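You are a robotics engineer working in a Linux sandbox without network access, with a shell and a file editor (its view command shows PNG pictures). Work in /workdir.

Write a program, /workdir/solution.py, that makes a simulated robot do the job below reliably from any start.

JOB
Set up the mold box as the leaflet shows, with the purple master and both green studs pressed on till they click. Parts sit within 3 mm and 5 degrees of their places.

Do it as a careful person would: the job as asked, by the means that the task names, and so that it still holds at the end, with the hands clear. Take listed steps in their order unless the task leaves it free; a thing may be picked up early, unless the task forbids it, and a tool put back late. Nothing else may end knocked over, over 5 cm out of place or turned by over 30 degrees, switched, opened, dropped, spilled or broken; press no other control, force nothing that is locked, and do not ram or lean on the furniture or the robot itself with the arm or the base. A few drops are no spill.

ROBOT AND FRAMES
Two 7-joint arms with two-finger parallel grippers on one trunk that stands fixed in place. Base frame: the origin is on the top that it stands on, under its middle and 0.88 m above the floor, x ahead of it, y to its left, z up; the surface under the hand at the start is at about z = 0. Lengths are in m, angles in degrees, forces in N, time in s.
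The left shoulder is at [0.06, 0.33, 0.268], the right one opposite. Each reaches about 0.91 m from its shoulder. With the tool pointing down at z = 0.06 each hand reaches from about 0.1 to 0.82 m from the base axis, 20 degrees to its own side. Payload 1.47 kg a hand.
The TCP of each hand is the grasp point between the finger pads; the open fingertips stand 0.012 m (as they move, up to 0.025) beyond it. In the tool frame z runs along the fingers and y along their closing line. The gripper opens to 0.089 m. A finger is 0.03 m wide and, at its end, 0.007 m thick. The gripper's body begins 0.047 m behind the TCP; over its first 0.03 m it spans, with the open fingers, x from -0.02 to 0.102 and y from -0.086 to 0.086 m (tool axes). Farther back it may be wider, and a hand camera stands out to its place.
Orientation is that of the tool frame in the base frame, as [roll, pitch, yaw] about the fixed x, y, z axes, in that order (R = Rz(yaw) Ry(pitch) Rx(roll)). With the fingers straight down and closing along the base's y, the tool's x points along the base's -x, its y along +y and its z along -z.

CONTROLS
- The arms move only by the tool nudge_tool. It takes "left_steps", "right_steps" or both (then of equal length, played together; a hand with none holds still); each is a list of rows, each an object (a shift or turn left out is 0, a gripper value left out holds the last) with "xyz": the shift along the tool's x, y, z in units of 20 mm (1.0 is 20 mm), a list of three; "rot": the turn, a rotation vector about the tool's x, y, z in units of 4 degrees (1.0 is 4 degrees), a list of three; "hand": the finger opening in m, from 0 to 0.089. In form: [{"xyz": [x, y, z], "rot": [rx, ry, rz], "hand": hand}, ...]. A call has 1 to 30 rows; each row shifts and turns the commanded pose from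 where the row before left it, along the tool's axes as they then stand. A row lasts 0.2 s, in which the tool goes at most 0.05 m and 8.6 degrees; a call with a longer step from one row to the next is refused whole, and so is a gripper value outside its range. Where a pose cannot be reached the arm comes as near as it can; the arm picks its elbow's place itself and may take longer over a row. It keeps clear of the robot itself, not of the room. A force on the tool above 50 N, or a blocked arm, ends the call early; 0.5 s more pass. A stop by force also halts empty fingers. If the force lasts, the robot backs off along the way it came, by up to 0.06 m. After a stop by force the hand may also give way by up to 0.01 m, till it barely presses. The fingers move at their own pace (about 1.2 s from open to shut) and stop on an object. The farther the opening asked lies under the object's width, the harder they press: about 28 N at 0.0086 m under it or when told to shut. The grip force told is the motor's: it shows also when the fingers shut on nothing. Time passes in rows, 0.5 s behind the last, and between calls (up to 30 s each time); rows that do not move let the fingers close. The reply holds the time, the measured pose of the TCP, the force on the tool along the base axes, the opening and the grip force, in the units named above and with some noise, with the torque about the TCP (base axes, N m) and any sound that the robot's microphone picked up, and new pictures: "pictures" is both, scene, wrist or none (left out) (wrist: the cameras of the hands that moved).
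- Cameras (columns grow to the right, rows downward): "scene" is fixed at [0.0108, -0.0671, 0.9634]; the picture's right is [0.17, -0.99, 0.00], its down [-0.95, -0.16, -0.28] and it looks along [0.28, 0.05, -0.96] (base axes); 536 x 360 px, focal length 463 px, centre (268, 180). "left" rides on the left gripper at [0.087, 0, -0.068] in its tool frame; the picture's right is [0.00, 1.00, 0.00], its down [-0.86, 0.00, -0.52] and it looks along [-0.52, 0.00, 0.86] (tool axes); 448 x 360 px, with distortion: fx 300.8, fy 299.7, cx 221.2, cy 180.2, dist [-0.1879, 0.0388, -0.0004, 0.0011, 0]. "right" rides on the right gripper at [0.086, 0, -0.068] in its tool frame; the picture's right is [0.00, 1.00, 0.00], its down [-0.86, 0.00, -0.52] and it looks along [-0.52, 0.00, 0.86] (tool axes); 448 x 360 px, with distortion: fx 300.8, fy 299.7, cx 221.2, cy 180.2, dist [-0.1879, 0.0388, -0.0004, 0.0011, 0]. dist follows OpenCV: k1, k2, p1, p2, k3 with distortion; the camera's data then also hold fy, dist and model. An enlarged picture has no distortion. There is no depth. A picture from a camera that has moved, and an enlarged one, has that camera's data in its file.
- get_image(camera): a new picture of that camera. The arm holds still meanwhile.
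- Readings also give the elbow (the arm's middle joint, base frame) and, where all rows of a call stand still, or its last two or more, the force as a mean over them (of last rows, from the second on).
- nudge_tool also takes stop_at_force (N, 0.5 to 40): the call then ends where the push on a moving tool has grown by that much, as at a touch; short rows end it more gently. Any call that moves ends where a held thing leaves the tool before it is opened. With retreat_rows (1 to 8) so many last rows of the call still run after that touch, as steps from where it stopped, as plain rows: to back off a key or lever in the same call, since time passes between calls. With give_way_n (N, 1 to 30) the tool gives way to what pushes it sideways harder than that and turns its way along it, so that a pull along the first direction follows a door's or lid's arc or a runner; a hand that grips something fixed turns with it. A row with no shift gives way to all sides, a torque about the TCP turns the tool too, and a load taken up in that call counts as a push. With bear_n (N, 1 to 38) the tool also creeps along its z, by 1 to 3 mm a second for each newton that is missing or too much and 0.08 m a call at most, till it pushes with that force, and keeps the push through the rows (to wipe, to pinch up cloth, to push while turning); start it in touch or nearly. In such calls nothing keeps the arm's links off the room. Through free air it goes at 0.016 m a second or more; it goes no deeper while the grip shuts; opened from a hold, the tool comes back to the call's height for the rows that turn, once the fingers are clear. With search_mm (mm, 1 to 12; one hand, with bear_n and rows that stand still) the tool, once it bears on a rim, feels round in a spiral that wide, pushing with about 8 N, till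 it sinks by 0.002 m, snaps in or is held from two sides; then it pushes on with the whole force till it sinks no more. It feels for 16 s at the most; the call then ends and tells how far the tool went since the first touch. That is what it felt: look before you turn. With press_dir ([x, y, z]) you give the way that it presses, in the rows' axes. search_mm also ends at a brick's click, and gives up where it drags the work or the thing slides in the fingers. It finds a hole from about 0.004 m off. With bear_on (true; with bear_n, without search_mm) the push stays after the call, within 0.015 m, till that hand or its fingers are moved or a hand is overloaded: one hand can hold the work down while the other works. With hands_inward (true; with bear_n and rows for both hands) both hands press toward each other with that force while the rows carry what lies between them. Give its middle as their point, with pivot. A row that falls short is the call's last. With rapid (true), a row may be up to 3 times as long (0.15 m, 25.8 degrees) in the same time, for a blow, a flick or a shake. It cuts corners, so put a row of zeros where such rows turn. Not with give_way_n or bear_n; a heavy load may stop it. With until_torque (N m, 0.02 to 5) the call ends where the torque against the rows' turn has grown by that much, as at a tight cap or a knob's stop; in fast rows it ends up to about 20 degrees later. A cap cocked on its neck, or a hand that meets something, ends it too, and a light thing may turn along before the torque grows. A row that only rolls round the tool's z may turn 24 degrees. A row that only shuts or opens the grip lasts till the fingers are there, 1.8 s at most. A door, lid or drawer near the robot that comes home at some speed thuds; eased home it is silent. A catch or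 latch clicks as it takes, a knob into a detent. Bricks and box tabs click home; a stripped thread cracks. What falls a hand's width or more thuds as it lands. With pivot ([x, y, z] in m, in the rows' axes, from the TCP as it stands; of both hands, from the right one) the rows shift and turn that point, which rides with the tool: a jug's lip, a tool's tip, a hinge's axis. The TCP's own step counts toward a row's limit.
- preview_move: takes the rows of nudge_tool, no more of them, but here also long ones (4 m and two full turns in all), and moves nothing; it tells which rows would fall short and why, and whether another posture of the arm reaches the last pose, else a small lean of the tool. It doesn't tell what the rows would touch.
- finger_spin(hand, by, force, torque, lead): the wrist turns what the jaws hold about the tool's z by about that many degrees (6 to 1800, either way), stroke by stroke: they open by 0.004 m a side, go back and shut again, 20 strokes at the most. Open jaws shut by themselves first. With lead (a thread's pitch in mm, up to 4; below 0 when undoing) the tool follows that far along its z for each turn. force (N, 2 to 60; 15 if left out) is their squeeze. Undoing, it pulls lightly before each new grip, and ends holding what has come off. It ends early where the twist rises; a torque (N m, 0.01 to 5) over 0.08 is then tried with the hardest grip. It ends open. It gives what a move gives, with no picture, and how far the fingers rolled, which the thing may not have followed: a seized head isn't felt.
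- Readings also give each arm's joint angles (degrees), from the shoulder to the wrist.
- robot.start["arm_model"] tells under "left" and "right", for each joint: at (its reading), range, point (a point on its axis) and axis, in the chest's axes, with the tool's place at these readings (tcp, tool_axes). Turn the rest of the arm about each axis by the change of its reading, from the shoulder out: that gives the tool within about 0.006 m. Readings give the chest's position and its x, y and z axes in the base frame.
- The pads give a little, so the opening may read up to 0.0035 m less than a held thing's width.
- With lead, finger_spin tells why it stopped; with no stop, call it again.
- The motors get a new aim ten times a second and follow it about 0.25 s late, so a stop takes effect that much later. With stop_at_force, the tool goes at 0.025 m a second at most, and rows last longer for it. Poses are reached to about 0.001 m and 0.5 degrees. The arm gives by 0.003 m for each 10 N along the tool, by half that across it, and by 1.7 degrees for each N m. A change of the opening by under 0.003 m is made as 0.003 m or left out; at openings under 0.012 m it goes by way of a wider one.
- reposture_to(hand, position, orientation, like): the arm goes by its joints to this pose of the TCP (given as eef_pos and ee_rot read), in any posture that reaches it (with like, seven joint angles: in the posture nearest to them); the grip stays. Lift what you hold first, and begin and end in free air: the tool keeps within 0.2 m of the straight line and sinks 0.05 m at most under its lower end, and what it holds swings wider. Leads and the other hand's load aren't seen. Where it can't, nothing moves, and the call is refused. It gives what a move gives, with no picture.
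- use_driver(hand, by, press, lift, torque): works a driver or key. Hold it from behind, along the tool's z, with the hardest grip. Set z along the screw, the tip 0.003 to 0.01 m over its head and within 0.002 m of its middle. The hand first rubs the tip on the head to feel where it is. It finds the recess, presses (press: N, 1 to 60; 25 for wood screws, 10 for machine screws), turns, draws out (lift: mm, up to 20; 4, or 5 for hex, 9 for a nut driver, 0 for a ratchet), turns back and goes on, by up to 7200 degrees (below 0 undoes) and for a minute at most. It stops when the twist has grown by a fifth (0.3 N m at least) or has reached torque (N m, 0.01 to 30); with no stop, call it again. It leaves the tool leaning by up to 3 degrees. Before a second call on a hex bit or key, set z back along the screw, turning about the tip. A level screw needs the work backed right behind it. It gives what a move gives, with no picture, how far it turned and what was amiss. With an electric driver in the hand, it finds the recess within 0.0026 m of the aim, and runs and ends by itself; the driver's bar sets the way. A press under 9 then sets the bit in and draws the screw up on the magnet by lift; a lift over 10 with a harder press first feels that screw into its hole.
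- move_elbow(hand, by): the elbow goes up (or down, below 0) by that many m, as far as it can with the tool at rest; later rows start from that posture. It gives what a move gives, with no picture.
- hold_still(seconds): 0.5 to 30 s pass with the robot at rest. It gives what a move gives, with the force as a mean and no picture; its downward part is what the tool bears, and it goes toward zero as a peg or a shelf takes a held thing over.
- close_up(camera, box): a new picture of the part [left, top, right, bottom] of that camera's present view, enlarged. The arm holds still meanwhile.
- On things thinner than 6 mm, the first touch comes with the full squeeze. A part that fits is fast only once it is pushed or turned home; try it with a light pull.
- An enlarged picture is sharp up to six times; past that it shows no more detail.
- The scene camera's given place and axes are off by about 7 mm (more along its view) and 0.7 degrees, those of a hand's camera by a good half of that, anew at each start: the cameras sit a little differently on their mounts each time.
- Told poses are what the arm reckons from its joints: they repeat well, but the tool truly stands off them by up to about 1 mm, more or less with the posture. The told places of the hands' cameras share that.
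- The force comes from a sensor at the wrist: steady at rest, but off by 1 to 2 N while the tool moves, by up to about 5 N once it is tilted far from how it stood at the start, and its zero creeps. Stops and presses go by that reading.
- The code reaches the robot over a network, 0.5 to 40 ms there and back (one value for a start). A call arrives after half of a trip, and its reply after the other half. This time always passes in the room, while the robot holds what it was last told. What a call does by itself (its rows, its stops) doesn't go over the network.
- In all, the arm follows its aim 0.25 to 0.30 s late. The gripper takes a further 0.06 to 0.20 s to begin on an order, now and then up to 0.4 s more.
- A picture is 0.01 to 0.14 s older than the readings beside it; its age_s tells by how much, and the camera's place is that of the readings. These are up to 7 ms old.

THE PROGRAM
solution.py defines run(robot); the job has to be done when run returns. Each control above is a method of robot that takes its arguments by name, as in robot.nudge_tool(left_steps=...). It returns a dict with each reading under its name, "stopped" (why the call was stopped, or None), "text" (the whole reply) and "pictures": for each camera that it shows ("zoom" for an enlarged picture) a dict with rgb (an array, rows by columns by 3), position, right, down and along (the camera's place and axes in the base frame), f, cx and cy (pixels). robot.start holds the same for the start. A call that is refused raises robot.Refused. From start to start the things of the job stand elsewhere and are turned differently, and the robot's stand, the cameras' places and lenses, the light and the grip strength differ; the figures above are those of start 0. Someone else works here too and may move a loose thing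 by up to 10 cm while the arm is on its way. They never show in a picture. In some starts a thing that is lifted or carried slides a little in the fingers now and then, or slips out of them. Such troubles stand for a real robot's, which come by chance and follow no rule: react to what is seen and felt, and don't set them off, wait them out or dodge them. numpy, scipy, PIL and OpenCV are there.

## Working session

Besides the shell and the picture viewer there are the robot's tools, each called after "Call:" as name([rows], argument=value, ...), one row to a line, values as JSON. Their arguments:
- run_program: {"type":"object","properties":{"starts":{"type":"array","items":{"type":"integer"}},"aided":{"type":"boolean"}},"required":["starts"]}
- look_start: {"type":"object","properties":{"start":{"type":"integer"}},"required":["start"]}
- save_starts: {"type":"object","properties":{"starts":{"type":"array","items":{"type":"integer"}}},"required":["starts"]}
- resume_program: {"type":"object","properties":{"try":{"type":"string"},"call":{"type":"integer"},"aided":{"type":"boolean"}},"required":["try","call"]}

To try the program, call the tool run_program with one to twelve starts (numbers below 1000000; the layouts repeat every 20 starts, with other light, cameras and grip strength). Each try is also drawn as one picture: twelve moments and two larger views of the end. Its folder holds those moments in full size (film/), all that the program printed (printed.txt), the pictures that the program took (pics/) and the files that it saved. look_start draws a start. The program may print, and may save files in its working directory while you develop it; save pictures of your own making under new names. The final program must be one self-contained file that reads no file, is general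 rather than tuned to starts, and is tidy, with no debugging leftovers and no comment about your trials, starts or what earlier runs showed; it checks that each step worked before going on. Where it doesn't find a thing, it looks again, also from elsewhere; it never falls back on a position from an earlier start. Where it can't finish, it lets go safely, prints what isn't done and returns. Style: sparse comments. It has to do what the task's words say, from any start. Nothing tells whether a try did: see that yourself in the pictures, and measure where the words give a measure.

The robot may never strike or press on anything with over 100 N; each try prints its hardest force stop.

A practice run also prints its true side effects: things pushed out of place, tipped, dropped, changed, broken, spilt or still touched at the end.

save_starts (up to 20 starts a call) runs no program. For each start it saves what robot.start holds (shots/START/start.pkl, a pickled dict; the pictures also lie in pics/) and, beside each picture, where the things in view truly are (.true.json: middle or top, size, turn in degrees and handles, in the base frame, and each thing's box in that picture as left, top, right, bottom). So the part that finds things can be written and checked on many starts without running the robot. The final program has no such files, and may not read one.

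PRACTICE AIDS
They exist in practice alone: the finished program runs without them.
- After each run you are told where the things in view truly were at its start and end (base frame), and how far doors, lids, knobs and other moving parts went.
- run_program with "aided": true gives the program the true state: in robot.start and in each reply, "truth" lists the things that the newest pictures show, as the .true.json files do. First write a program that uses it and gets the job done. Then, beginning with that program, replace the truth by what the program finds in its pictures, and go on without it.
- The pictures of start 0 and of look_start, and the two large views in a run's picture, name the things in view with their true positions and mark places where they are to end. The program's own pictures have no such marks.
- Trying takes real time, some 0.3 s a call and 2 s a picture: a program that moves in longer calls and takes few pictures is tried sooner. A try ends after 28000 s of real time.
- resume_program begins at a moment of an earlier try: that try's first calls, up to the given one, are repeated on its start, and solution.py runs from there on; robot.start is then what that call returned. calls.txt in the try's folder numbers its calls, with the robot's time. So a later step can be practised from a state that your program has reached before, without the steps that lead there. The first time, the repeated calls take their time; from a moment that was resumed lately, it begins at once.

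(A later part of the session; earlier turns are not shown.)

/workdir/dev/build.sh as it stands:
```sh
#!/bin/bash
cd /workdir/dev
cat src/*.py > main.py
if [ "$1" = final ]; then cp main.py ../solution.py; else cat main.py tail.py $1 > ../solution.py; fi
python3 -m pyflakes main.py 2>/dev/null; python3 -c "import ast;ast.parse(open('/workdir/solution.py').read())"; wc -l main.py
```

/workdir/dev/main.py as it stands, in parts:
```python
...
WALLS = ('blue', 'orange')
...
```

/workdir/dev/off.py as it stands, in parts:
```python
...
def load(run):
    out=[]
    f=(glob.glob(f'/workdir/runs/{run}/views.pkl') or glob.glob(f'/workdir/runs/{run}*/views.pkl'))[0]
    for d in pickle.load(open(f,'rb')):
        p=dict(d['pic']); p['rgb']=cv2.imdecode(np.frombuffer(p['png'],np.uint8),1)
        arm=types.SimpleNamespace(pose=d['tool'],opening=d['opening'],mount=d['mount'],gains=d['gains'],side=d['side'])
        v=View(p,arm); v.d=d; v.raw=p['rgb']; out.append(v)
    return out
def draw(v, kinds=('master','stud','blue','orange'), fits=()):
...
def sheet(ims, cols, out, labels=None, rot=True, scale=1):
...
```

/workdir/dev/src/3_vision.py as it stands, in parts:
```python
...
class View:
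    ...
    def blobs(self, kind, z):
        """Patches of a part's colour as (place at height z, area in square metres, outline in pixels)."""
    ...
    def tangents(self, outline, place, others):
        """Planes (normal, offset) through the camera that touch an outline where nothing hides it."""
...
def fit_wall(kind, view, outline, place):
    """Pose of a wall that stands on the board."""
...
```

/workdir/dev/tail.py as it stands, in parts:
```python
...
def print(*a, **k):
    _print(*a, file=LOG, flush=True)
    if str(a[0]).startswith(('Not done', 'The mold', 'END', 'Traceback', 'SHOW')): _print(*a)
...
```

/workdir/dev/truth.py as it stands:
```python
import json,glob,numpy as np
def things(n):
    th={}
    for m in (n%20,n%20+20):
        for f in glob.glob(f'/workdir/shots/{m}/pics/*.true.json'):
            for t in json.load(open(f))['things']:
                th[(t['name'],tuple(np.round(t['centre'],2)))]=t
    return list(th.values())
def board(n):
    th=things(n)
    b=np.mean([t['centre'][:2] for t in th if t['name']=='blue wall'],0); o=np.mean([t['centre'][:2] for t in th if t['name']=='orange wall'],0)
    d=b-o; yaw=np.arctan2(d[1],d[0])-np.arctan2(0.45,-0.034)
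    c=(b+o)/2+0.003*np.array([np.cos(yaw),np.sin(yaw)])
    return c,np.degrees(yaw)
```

```bash
cd /workdir; cat > solution.py <<'EOF'
import numpy as np
from scipy.spatial.transform import Rotation
def run(robot):
    s = robot.start
    h = 'left' if s['left_eef_pos'][2] < s['right_eef_pos'][2] else 'right'
    R = Rotation.from_euler('xyz', s[h + '_ee_rot'], degrees=True).as_matrix()
    def truth():
        r = robot.get_image(camera=h)
        return {t['name'][:4] + str(i): (t['centre'], t['tilt'], t['yaw']) for i, t in enumerate(r['truth']) if t['name'] in ('grooved base', 'locating stud', 'paperweight master') and t['centre'][2] > 0.02}
    def go(d, **k):
        return robot.nudge_tool(**{h + '_steps': [{'xyz': (R.T @ np.array(d) / 0.02 / 4).tolist()}] * 4}, **k)
    print(truth())
    r = s; home = np.array(s[h + '_eef_pos'])
    for off in ((0.003, 0), (-0.002, 0.002), (0, -0.003), (-0.0015, -0.001)):
        r = go(home + (*off, 0) - r[h + '_eef_pos'])
        r = go((0, 0, -0.02), stop_at_force=4); t = r['clock']; z = r[h + '_eef_pos']
        r = robot.nudge_tool(**{h + '_steps': [{'xyz': [0, 0, 0]}] * 3}, bear_n=8, search_mm=5)
        print(off, z, [l[:110] for l in r['text'].split('\n') if not l.startswith(('left', 'right', 'chest', 'truth', 'clock'))], r[h + '_eef_pos'], round(r['clock'] - t, 1))
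        print('   ', truth())
        r = go((0, 0, home[2] - r[h + '_eef_pos'][2]))
        print('   up', r.get('heard'), truth())
EOF
```

```text
(no output)
```

Call:
resume_program(try="012_start5", call=56, aided=true)

```text
start 5: the program ran to its end; ended at 107 s after 25 calls; force stops 0; side effects: mb master is still touched; picture: runs/014_start5/film.png
truly, at the start (base frame, m): grooved base middle [0.291, 0.111, 0.022], turned -90.0 degrees; blue wall middle [0.255, 0.366, 0.036], turned 0.0 degrees; orange wall middle [0.291, -0.084, 0.036], turned 0.0 degrees; blue wall middle [0.255, 0.306, 0.036], turned 0.0 degrees; orange wall middle [0.291, -0.144, 0.036], turned 0.0 degrees; paperweight master middle [0.217, -0.022, 0.023], turned 140.0 degrees; locating stud middle [0.334, -0.047, 0.016], turned 105.0 degrees; locating stud middle [0.268, 0.276, 0.016], turned -41.0 degrees; paint shaker plug middle [0.673, 0.25, 0.24], turned -90.0 degrees; paint shaker rubber cup middle [0.453, 0.33, 0.082], slid to -0.0 (shut 0.0, open 0.004); mold box leaflet middle [0.512, 0.037, 0.133], turned -89.0 degrees; paint shaker middle [0.453, 0.33, 0.035], turned -90.0 degrees; paint shaker cord middle [0.627, 0.267, 0.062]; mold making board middle [0.276, 0.111, 0.01], turned -90.0 degrees; ultraviolet lamp middle [0.418, -0.32, 0.048], turned -90.0 degrees; ultraviolet lamp start button middle [0.368, -0.385, 0.1], slid to -0.0 (shut 0.0, open 0.003)
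truly, at the end (base frame, m): grooved base middle [0.289, 0.108, 0.022], turned -90.0 degrees; blue wall middle [0.255, 0.366, 0.036], turned 0.0 degrees; orange wall middle [0.291, -0.084, 0.036], turned 0.0 degrees; blue wall middle [0.255, 0.306, 0.036], turned 0.0 degrees; orange wall middle [0.291, -0.144, 0.036], turned 0.0 degrees; paperweight master middle [0.289, 0.108, 0.054], turned 154.0 degrees; locating stud middle [0.335, -0.047, 0.016], turned 16.0 degrees; locating stud middle [0.269, 0.277, 0.016], turned 48.0 degrees; mold making board middle [0.276, 0.111, 0.01], turned -90.0 degrees; mold box leaflet middle [0.512, 0.037, 0.133], turned -89.0 degrees; paint shaker rubber cup middle [0.453, 0.33, 0.082], slid to -0.0 (shut 0.0, open 0.004); paint shaker middle [0.453, 0.33, 0.035], turned -90.0 degrees; paint shaker cord middle [0.627, 0.267, 0.062]; paint shaker plug middle [0.673, 0.25, 0.24], turned -90.0 degrees; resin stirrer plug middle [0.673, 0.45, 0.24], turned -90.0 degrees; ultraviolet lamp tray middle [0.375, -0.32, 0.019], slid to 0.0 (shut 0.0, open 0.13)
truly, parts that move: paint shaker rubber cup slides from 0 (shut) to 4 (open) mm: -0 at the start, -0 to -0 on the way, -0 at the end; ultraviolet lamp start button slides from 0 (shut) to 3 (open) mm: -0 at the start, -0 to -0 on the way, -0 at the end; resin stirrer head slides from 0 (shut) to 110 (open) mm: 0 at the start, 0 to 0 on the way, 0 at the end; resin stirrer paddle turns from 0 (shut) to 360 (open) degrees: 0 at the start, 0 to 0 on the way, 0 at the end; ultraviolet lamp tray slides from 0 (shut) to 130 (open) mm: 0 at the start, 0 to 0 on the way, 0 at the end
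{'groo0': ([0.291, 0.111, 0.022], 0, -90.0), 'pape5': ([0.291, 0.111, 0.054], 0, 154.0)}
(0.003, 0) [0.2958, 0.1102, 0.0708] ['the right tool went since the first touch: [-0.0048, -0.0007, -0.0065]', 'stopped in row 3 (right hand): it sank and bears again, or is held from two sides; the commanded pose is now t'] [0.2916, 0.1101, 0.0644] 5.6
    {'groo0': ([0.291, 0.111, 0.022], 0, -90.0), 'pape5': ([0.29, 0.111, 0.043], 2, 154.0)}
   up None {'groo0': ([0.291, 0.111, 0.022], 0, -90.0), 'pape5': ([0.29, 0.112, 0.054], 2, 154.0)}
(-0.002, 0.002) [0.291, 0.1115, 0.0698] ['the right tool went since the first touch: [0.0003, -0.0013, -0.0054]', 'stopped in row 3 (right hand): it sank and bears again, or is held from two sides; the commanded pose is now t'] [0.2914, 0.1102, 0.0643] 2.8
    {'groo0': ([0.291, 0.111, 0.022], 0, -90.0), 'pape5': ([0.29, 0.111, 0.043], 2, 154.0)}
   up None {'groo0': ([0.291, 0.111, 0.022], 0, -90.0), 'pape5': ([0.29, 0.111, 0.054], 2, 154.0)}
(0, -0.003) [0.2939, 0.1075, 0.0708] ['the right tool went since the first touch: [-0.0023, 0.0018, -0.0066]', 'stopped in row 3 (right hand): it sank and bears again, or is held from two sides; the commanded pose is now t'] [0.2913, 0.1101, 0.0641] 5.3
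    {'groo0': ([0.291, 0.111, 0.022], 0, -90.0), 'pape5': ([0.29, 0.111, 0.043], 1, 155.0)}
   up None {'groo0': ([0.29, 0.111, 0.022], 0, -90.0), 'pape5': ([0.29, 0.112, 0.053], 1, 154.0)}
(-0.0015, -0.001) [0.2918, 0.1096, 0.0639] ['the right tool went since the first touch: [-0.002, -0.003, 0.0004]', 'stopped in row 3 (right hand): it sank and bears again, or is held from two sides; the commanded pose is now t'] [0.29, 0.1067, 0.0642] 6.8
    {'groo0': ([0.289, 0.108, 0.022], 0, -90.0), 'pape5': ([0.289, 0.108, 0.043], 2, 154.0)}
   up None {'groo0': ([0.289, 0.108, 0.022], 0, -90.0), 'pape5': ([0.289, 0.108, 0.054], 2, 154.0)}
```

Call:
resume_program(try="012_start0", call=119, aided=true)

```text
start 0: the program ran to its end; ended at 227 s after 25 calls; force stops 0; side effects: mb key1 is still touched; picture: runs/015_start0/film.png
truly, at the start (base frame, m): grooved base middle [0.288, 0.028, 0.022], turned -92.0 degrees; blue wall middle [0.261, 0.284, 0.036], turned -2.0 degrees; orange wall middle [0.281, -0.166, 0.036], turned -2.0 degrees; blue wall middle [0.259, 0.224, 0.036], turned -2.0 degrees; orange wall middle [0.279, -0.226, 0.036], turned -2.0 degrees; paperweight master middle [0.179, -0.002, 0.023], turned -149.0 degrees; locating stud middle [0.21, 0.152, 0.016], turned 177.0 degrees; locating stud middle [0.341, -0.079, 0.016], turned -3.0 degrees; paint shaker rubber cup middle [0.453, 0.23, 0.082], slid to -0.0 (shut 0.0, open 0.004); paint shaker plug middle [0.673, 0.15, 0.24], turned -90.0 degrees; paint shaker middle [0.453, 0.23, 0.035], turned -90.0 degrees; paint shaker cord middle [0.627, 0.167, 0.062]; mold box leaflet middle [0.495, -0.06, 0.133], turned -90.0 degrees; resin stirrer head middle [0.396, 0.45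, 0.299], slid to 0.0 (shut 0.0, open 0.11); ultraviolet lamp middle [0.418, -0.42, 0.048], turned -90.0 degrees; resin stirrer paddle middle [0.348, 0.45, 0.184], turned to 0.0 degrees (shut 0.0, open 360.0)
truly, at the end (base frame, m): grooved base middle [0.287, 0.027, 0.022], turned -92.0 degrees; blue wall middle [0.261, 0.284, 0.036], turned -2.0 degrees; orange wall middle [0.281, -0.166, 0.036], turned -2.0 degrees; blue wall middle [0.259, 0.224, 0.036], turned -2.0 degrees; orange wall middle [0.279, -0.226, 0.036], turned -2.0 degrees; paperweight master middle [0.287, 0.027, 0.041], turned -164.0 degrees; locating stud middle [0.21, 0.151, 0.016], turned -92.0 degrees; locating stud middle [0.263, 0.053, 0.051], turned 113.0 degrees; mold making board middle [0.273, 0.029, 0.01], turned -92.0 degrees; mold box leaflet middle [0.495, -0.06, 0.133], turned -90.0 degrees; paint shaker rubber cup middle [0.453, 0.23, 0.082], slid to -0.0 (shut 0.0, open 0.004); paint shaker middle [0.453, 0.23, 0.035], turned -90.0 degrees; resin bench first stack first drawer middle [0.119, 0.326, -0.134], slid to 0.0 (shut 0.0, open 0.38); ultraviolet lamp start button middle [0.368, -0.485, 0.1], slid to -0.0 (shut 0.0, open 0.003); paint shaker cord middle [0.627, 0.167, 0.062]; ultraviolet lamp middle [0.418, -0.42, 0.048], turned -90.0 degrees
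truly, parts that move: paint shaker rubber cup slides from 0 (shut) to 4 (open) mm: -0 at the start, -0 to -0 on the way, -0 at the end; resin stirrer head slides from 0 (shut) to 110 (open) mm: 0 at the start, 0 to 0 on the way, 0 at the end; resin stirrer paddle turns from 0 (shut) to 360 (open) degrees: 0 at the start, 0 to 0 on the way, 0 at the end; resin stirrer power switch turns from 0 (shut) to 40 (open) degrees: -0 at the start, -0 to -0 on the way, -0 at the end; ultraviolet lamp tray slides from 0 (shut) to 130 (open) mm: 0 at the start, 0 to 0 on the way, 0 at the end; ultraviolet lamp start button slides from 0 (shut) to 3 (open) mm: -0 at the start, -0 to -0 on the way, -0 at the end; resin bench first stack first drawer slides from 0 (shut) to 380 (open) mm: 0 at the start, 0 to 0 on the way, 0 at the end
{'groo0': ([0.288, 0.029, 0.022], 0, -92.0), 'pape5': ([0.288, 0.029, 0.041], 0, -164.0), 'loca7': ([0.263, 0.053, 0.048], 0, 131.0)}
(0.003, 0) [0.2632, 0.0565, 0.0608] ['the left tool went since the first touch: [-0.0022, 0.0024, -0.005]', 'stopped in row 3 (left hand): it sank and bears again, or is held from two sides; the commanded pose is now th'] [0.261, 0.0587, 0.0556] 10.0
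    {'groo0': ([0.288, 0.029, 0.022], 0, -92.0), 'pape5': ([0.288, 0.029, 0.041], 0, -164.0), 'loca7': ([0.264, 0.055, 0.038], 7, 128.0)}
   up None {'groo0': ([0.288, 0.029, 0.022], 0, -92.0), 'pape5': ([0.288, 0.029, 0.041], 0, -164.0), 'loca7': ([0.264, 0.055, 0.048], 7, 128.0)}
(-0.002, 0.002) [0.2584, 0.0585, 0.061] ['the left tool went since the first touch: [0.0017, 0.0008, -0.008]', 'heard: snap', 'stopped in row 3 (left hand): it sank and bears again, or is held from two sides; the commanded pose is now th'] [0.2604, 0.0592, 0.0531] 7.1
    {'groo0': ([0.288, 0.029, 0.022], 0, -92.0), 'pape5': ([0.288, 0.029, 0.041], 0, -164.0), 'loca7': ([0.263, 0.055, 0.036], 0, 124.0)}
   up pop {'groo0': ([0.287, 0.031, 0.022], 0, -92.0), 'pape5': ([0.287, 0.031, 0.041], 0, -164.0), 'loca7': ([0.263, 0.056, 0.049], 1, 123.0)}
(0, -0.003) [0.2602, 0.0539, 0.0598] ['the left tool went since the first touch: [-0.0035, 0.0018, -0.0064]', 'stopped in row 3 (left hand): it sank and bears again, or is held from two sides; the commanded pose is now th'] [0.2568, 0.0553, 0.0533] 10.3
    {'groo0': ([0.285, 0.026, 0.022], 0, -91.0), 'pape5': ([0.285, 0.026, 0.041], 0, -163.0), 'loca7': ([0.26, 0.051, 0.038], 7, 117.0)}
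   up None {'groo0': ([0.284, 0.026, 0.022], 0, -91.0), 'pape5': ([0.284, 0.026, 0.041], 0, -163.0), 'loca7': ([0.26, 0.052, 0.051], 7, 117.0)}
(-0.0015, -0.001) [0.2587, 0.0551, 0.0578] ['the left tool went since the first touch: [0.0006, 0.0021, -0.0047]', 'stopped in row 3 (left hand): it sank and bears again, or is held from two sides; the commanded pose is now th'] [0.2596, 0.0569, 0.0532] 11.0
    {'groo0': ([0.287, 0.027, 0.022], 0, -92.0), 'pape5': ([0.287, 0.027, 0.041], 0, -164.0), 'loca7': ([0.263, 0.052, 0.038], 10, 113.0)}
   up None {'groo0': ([0.287, 0.027, 0.022], 0, -92.0), 'pape5': ([0.287, 0.027, 0.041], 0, -164.0), 'loca7': ([0.263, 0.053, 0.051], 10, 113.0)}
```

```bash
cd /workdir/dev && ./build.sh && cat > t10.py <<'EOF'
from off import *
ims=[];lab=[]
for run in ('012_start0','012_start6'):
    V=load(run)
    for v in [v for v in V if 'scan' in v.d['tag']][:2]:
        fits=[]
        for kind in WALLS:
            for place,area,o in v.blobs(kind,0.036):
                if area>4e-4:
                    T,m=fit_wall(kind,v,o,place)
                    print(run,kind,place,round(area*1e4,1),len(v.tangents(o,place,[])),round(m,2))
                    if T is not None: fits.append((kind,T))
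        ims.append(draw(v,fits=fits)); lab.append(run)
V=load('012_start5')
R=[v for v in V if 'refine' in v.d['tag']]
ims+= [draw(v,('stud',)) for v in R[-2:]]; lab+=['5ref']*2
V=load('012_start0')
R=[v for v in V if 'confirm_base' in v.d['tag']]
ims+= [draw(v,('stud','master')) for v in R[:2]]; lab+=['0held']*2
sheet(ims,4,'/workdir/v/a.png',lab)
EOF
python3 t10.py
```

```text
1245 main.py
012_start0 blue [ 0.3873 -0.4287  0.036 ] 9.5 48 2.62
012_start0 orange [ 0.3096 -0.1633  0.036 ] 5.4 48 2.66
012_start0 orange [ 0.2842 -0.2234  0.036 ] 11.1 48 2.72
012_start0 blue [ 0.4441 -0.0288  0.036 ] 6.4 32 inf
012_start0 blue [0.2626 0.2285 0.036 ] 9.0 35 inf
012_start0 blue [0.26   0.2911 0.036 ] 10.7 25 inf
012_start6 blue [ 0.6602 -0.2356  0.036 ] 12.8 19 inf
012_start6 blue [ 0.4617 -0.0201  0.036 ] 9.4 39 inf
012_start6 blue [ 0.3915 -0.4475  0.036 ] 5.1 48 2.8
012_start6 orange [ 0.3081 -0.1967  0.036 ] 7.2 48 3.27
012_start6 orange [ 0.2885 -0.2573  0.036 ] 9.4 48 2.8
012_start6 blue [ 0.4605 -0.0506  0.036 ] 8.0 48 2.31
012_start6 blue [0.2603 0.1991 0.036 ] 7.9 48 3.74
012_start6 blue [0.2542 0.2599 0.036 ] 11.2 48 2.38
```

View /workdir/v/a.png

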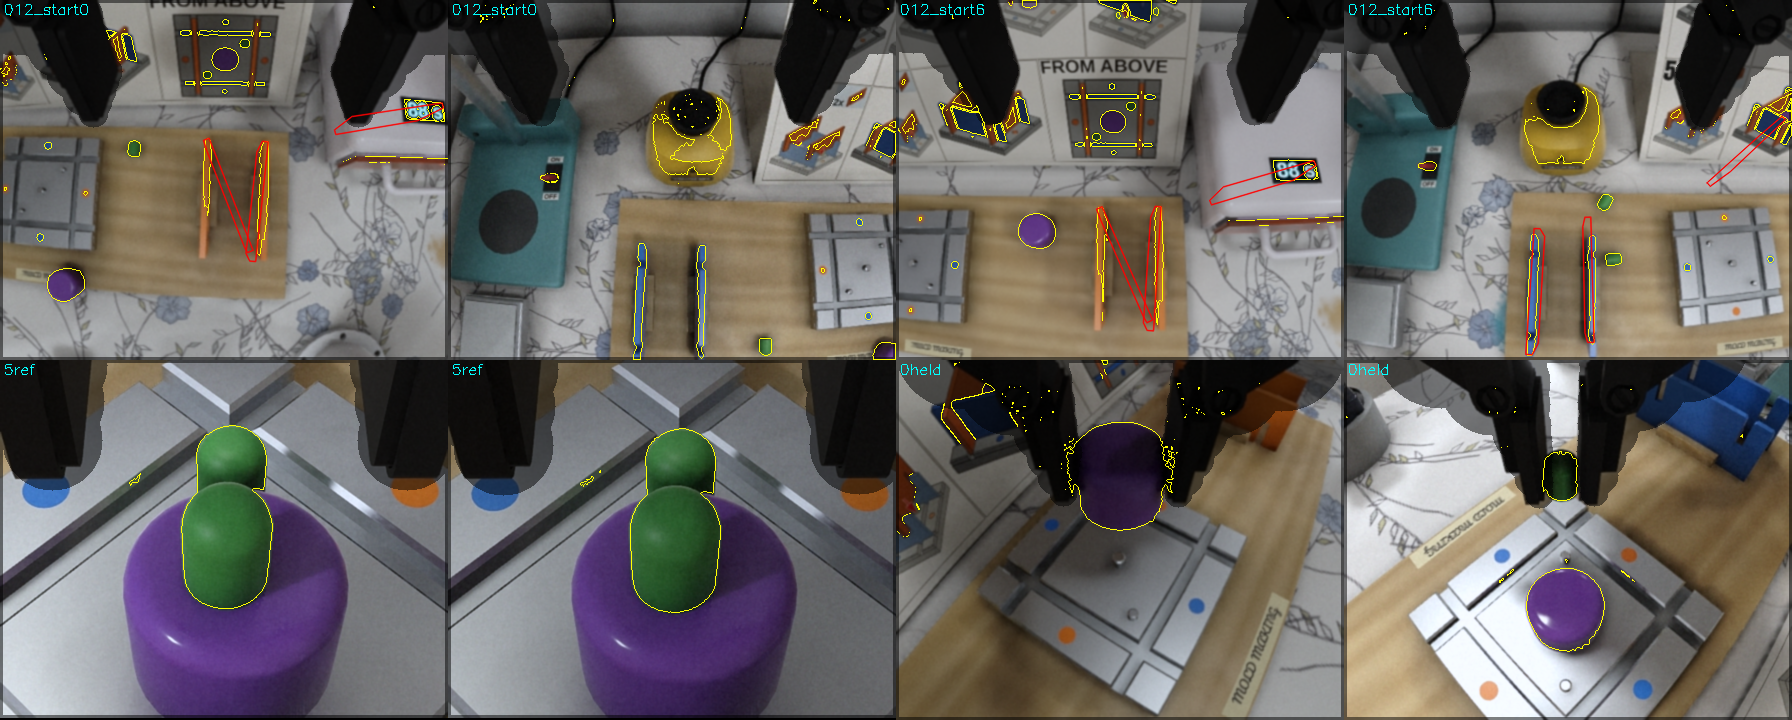

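```bash
cd /workdir/dev && cat > t11.py <<'EOF'
from truth import *
np.set_printoptions(precision=3, suppress=True)
rows={}
for n in range(20):
    c,y=board(n)
    for t in things(n):
        if t['name'] in ('paint shaker','paint shaker rubber cup','mold box leaflet','ultraviolet lamp','ultraviolet lamp tray','resin stirrer','solvent pad'):
            rows.setdefault(t['name'],[]).append(np.r_[np.array(t['centre'])-[*c,0],t['size'],t['yaw'],t['centre'][:2]])
for k,v in rows.items():
    v=np.array(v); print(k,len(v),'\n  ',v.min(0),'\n  ',v.max(0))
EOF
python3 t11.py; cat > t12.py <<'EOF'
from off import *
import json
ims=[];lab=[]
for run in ('012_start0','012_start6','012_start7'):
    V=load(run)
    for v in V:
        if 'inspect' in v.d['tag'] and any(k=='stud' and T[2,3]>0.06 for k,T,s in v.d['parts']): ims.append(v.raw[60:-60,120:-120].copy()); lab.append(run[-2:])
for v in load('010_start18'):
    ims.append(v.raw[60:-60,120:-120].copy()) if 'part' in v.d and v.d['part'][0]=='stud' else None
print([ (v.d['call'],v.d['tag'][-2:]) for v in load('010_start18')][-14:])
print(open('/workdir/runs/010_start18/printed.txt').read()[-600:])
sheet(ims,6,'/workdir/v/a.png')
EOF
python3 t12.py
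```

```text
[(34, ['g', 'calibrate']), (36, ['g', 'calibrate']), (38, ['g', 'calibrate']), (41, ['g', 'calibrate']), (45, ['run', 'work']), (47, ['run', 'work']), (50, ['run', 'work']), (52, ['run', 'work']), (54, ['run', 'work']), (58, ['run', 'work']), (60, ['run', 'work']), (65, ['run', 'work']), (71, ['run', 'work']), (73, ['run', 'work'])]
12.6, -15.0] [0.3625, 0.1022, 0.2033]
setback stud [0.165 0.243 0.009] reposture_to was refused: it found no way there; nothing moved
      #77 REFUSED reposture_to was refused: it found no way there; nothing moved {'hand': 'left', 'position': [0.265, 0.245, 0.16], 'orientation': [180.0, 0.0, 180.0], 'like': [-44.77, -26.223, 51.715, 144.564, -154.989, -55.104, -11.038]} from [-4.9, -39.8, 30.8, 163.0, -95.9, -12.6, -15.0] [0.3625, 0.1022, 0.2033]
setback blue [0.265 0.245 0.036] reposture_to was refused: it found no way there; nothing moved
The mold box is set up.
END calls 80 views 25 cpu 5
Traceback (most recent call last):
  File "/workdir/dev/t11.py", line 8, in <module>
    rows.setdefault(t['name'],[]).append(np.r_[np.array(t['centre'])-[*c,0],t['size'],t['yaw'],t['centre'][:2]])
                                                                            ~^^^^^^^^
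KeyError: 'size'
```

View /workdir/v/a.png

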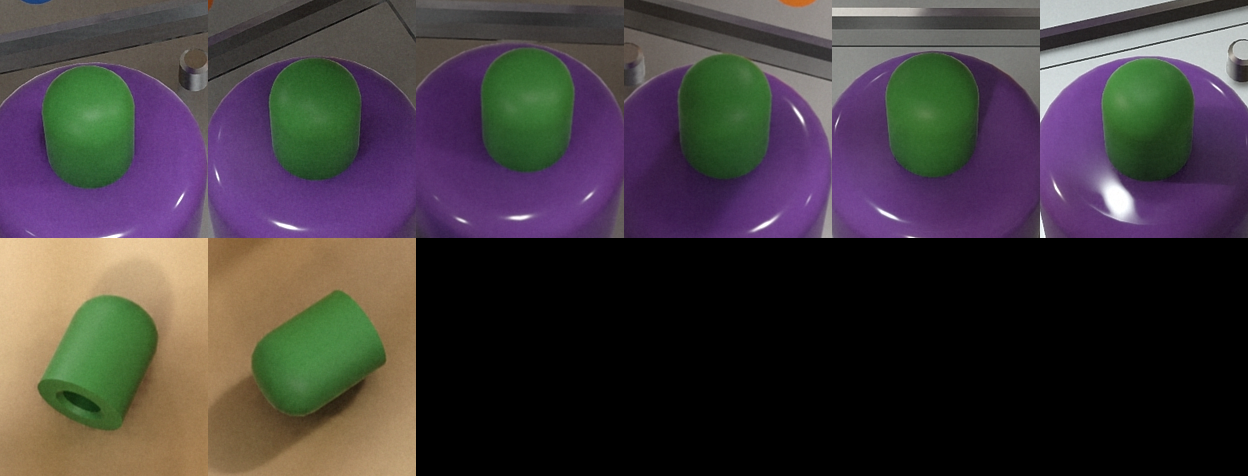

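```bash
cd /workdir/dev && python3 -c "
from truth import *
print([t for t in things(6) if 'shaker' in t['name']][:3])" | cut -c1-900; sed -i "s/t\['size'\]/t.get('size',t.get('extent',t.get('half_size',[0,0,0])))/" t11.py; python3 t11.py
```

```text
[{'name': 'paint shaker rubber cup', 'centre': [0.453, 0.23, 0.082], 'moves': 'slides', 'axis': [0.0, 0.0, -1.0], 'now': -0.0, 'shut_open': [0.0, 0.004], 'box': [279, 101, 337, 159]}, {'name': 'paint shaker plug', 'centre': [0.673, 0.15, 0.24], 'size': [0.036, 0.04, 0.043], 'yaw': -90.0, 'tilt': 90, 'foot_top_z': [0.22, 0.26], 'box': [205, 367, 236, 382]}, {'name': 'paint shaker', 'centre': [0.453, 0.23, 0.035], 'size': [0.114, 0.114, 0.07], 'yaw': -90.0, 'tilt': 0, 'foot_top_z': [0.0, 0.07], 'box': [241, 54, 348, 162]}]Traceback (most recent call last):
  File "/workdir/dev/t11.py", line 8, in <module>
    rows.setdefault(t['name'],[]).append(np.r_[np.array(t['centre'])-[*c,0],t.get('size',t.get('extent',t.get('half_size',[0,0,0]))),t['yaw'],t['centre'][:2]])
                                                                                                                                     ~^^^^^^^
KeyError: 'yaw'
```

```bash
cd /workdir/dev && sed -i "s/t\['yaw'\]/t.get('yaw',0)/" t11.py; python3 t11.py
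```

```text
paint shaker rubber cup 20 
   [0.168 0.201 0.082 0.    0.    0.    0.    0.403 0.18 ] 
   [0.199 0.24  0.082 0.    0.    0.    0.    0.453 0.33 ]
paint shaker 18 
   [  0.168   0.201   0.035   0.114   0.114   0.07  -90.      0.403   0.18 ] 
   [  0.199   0.24    0.035   0.114   0.114   0.07  -90.      0.453   0.33 ]
mold box leaflet 20 
   [  0.22   -0.089   0.133   0.42    0.193   0.265 -92.      0.455  -0.115] 
   [  0.266  -0.049   0.133   0.42    0.193   0.265 -87.      0.528   0.045]
ultraviolet lamp 19 
   [  0.133  -0.449   0.048   0.224   0.184   0.095 -90.      0.368  -0.47 ] 
   [  0.164  -0.41    0.048   0.224   0.184   0.095 -90.      0.418  -0.32 ]
ultraviolet lamp tray 17 
   [ 0.09  -0.449  0.019  0.     0.     0.     0.     0.325 -0.47 ] 
   [ 0.121 -0.41   0.019  0.     0.     0.     0.     0.375 -0.32 ]
```

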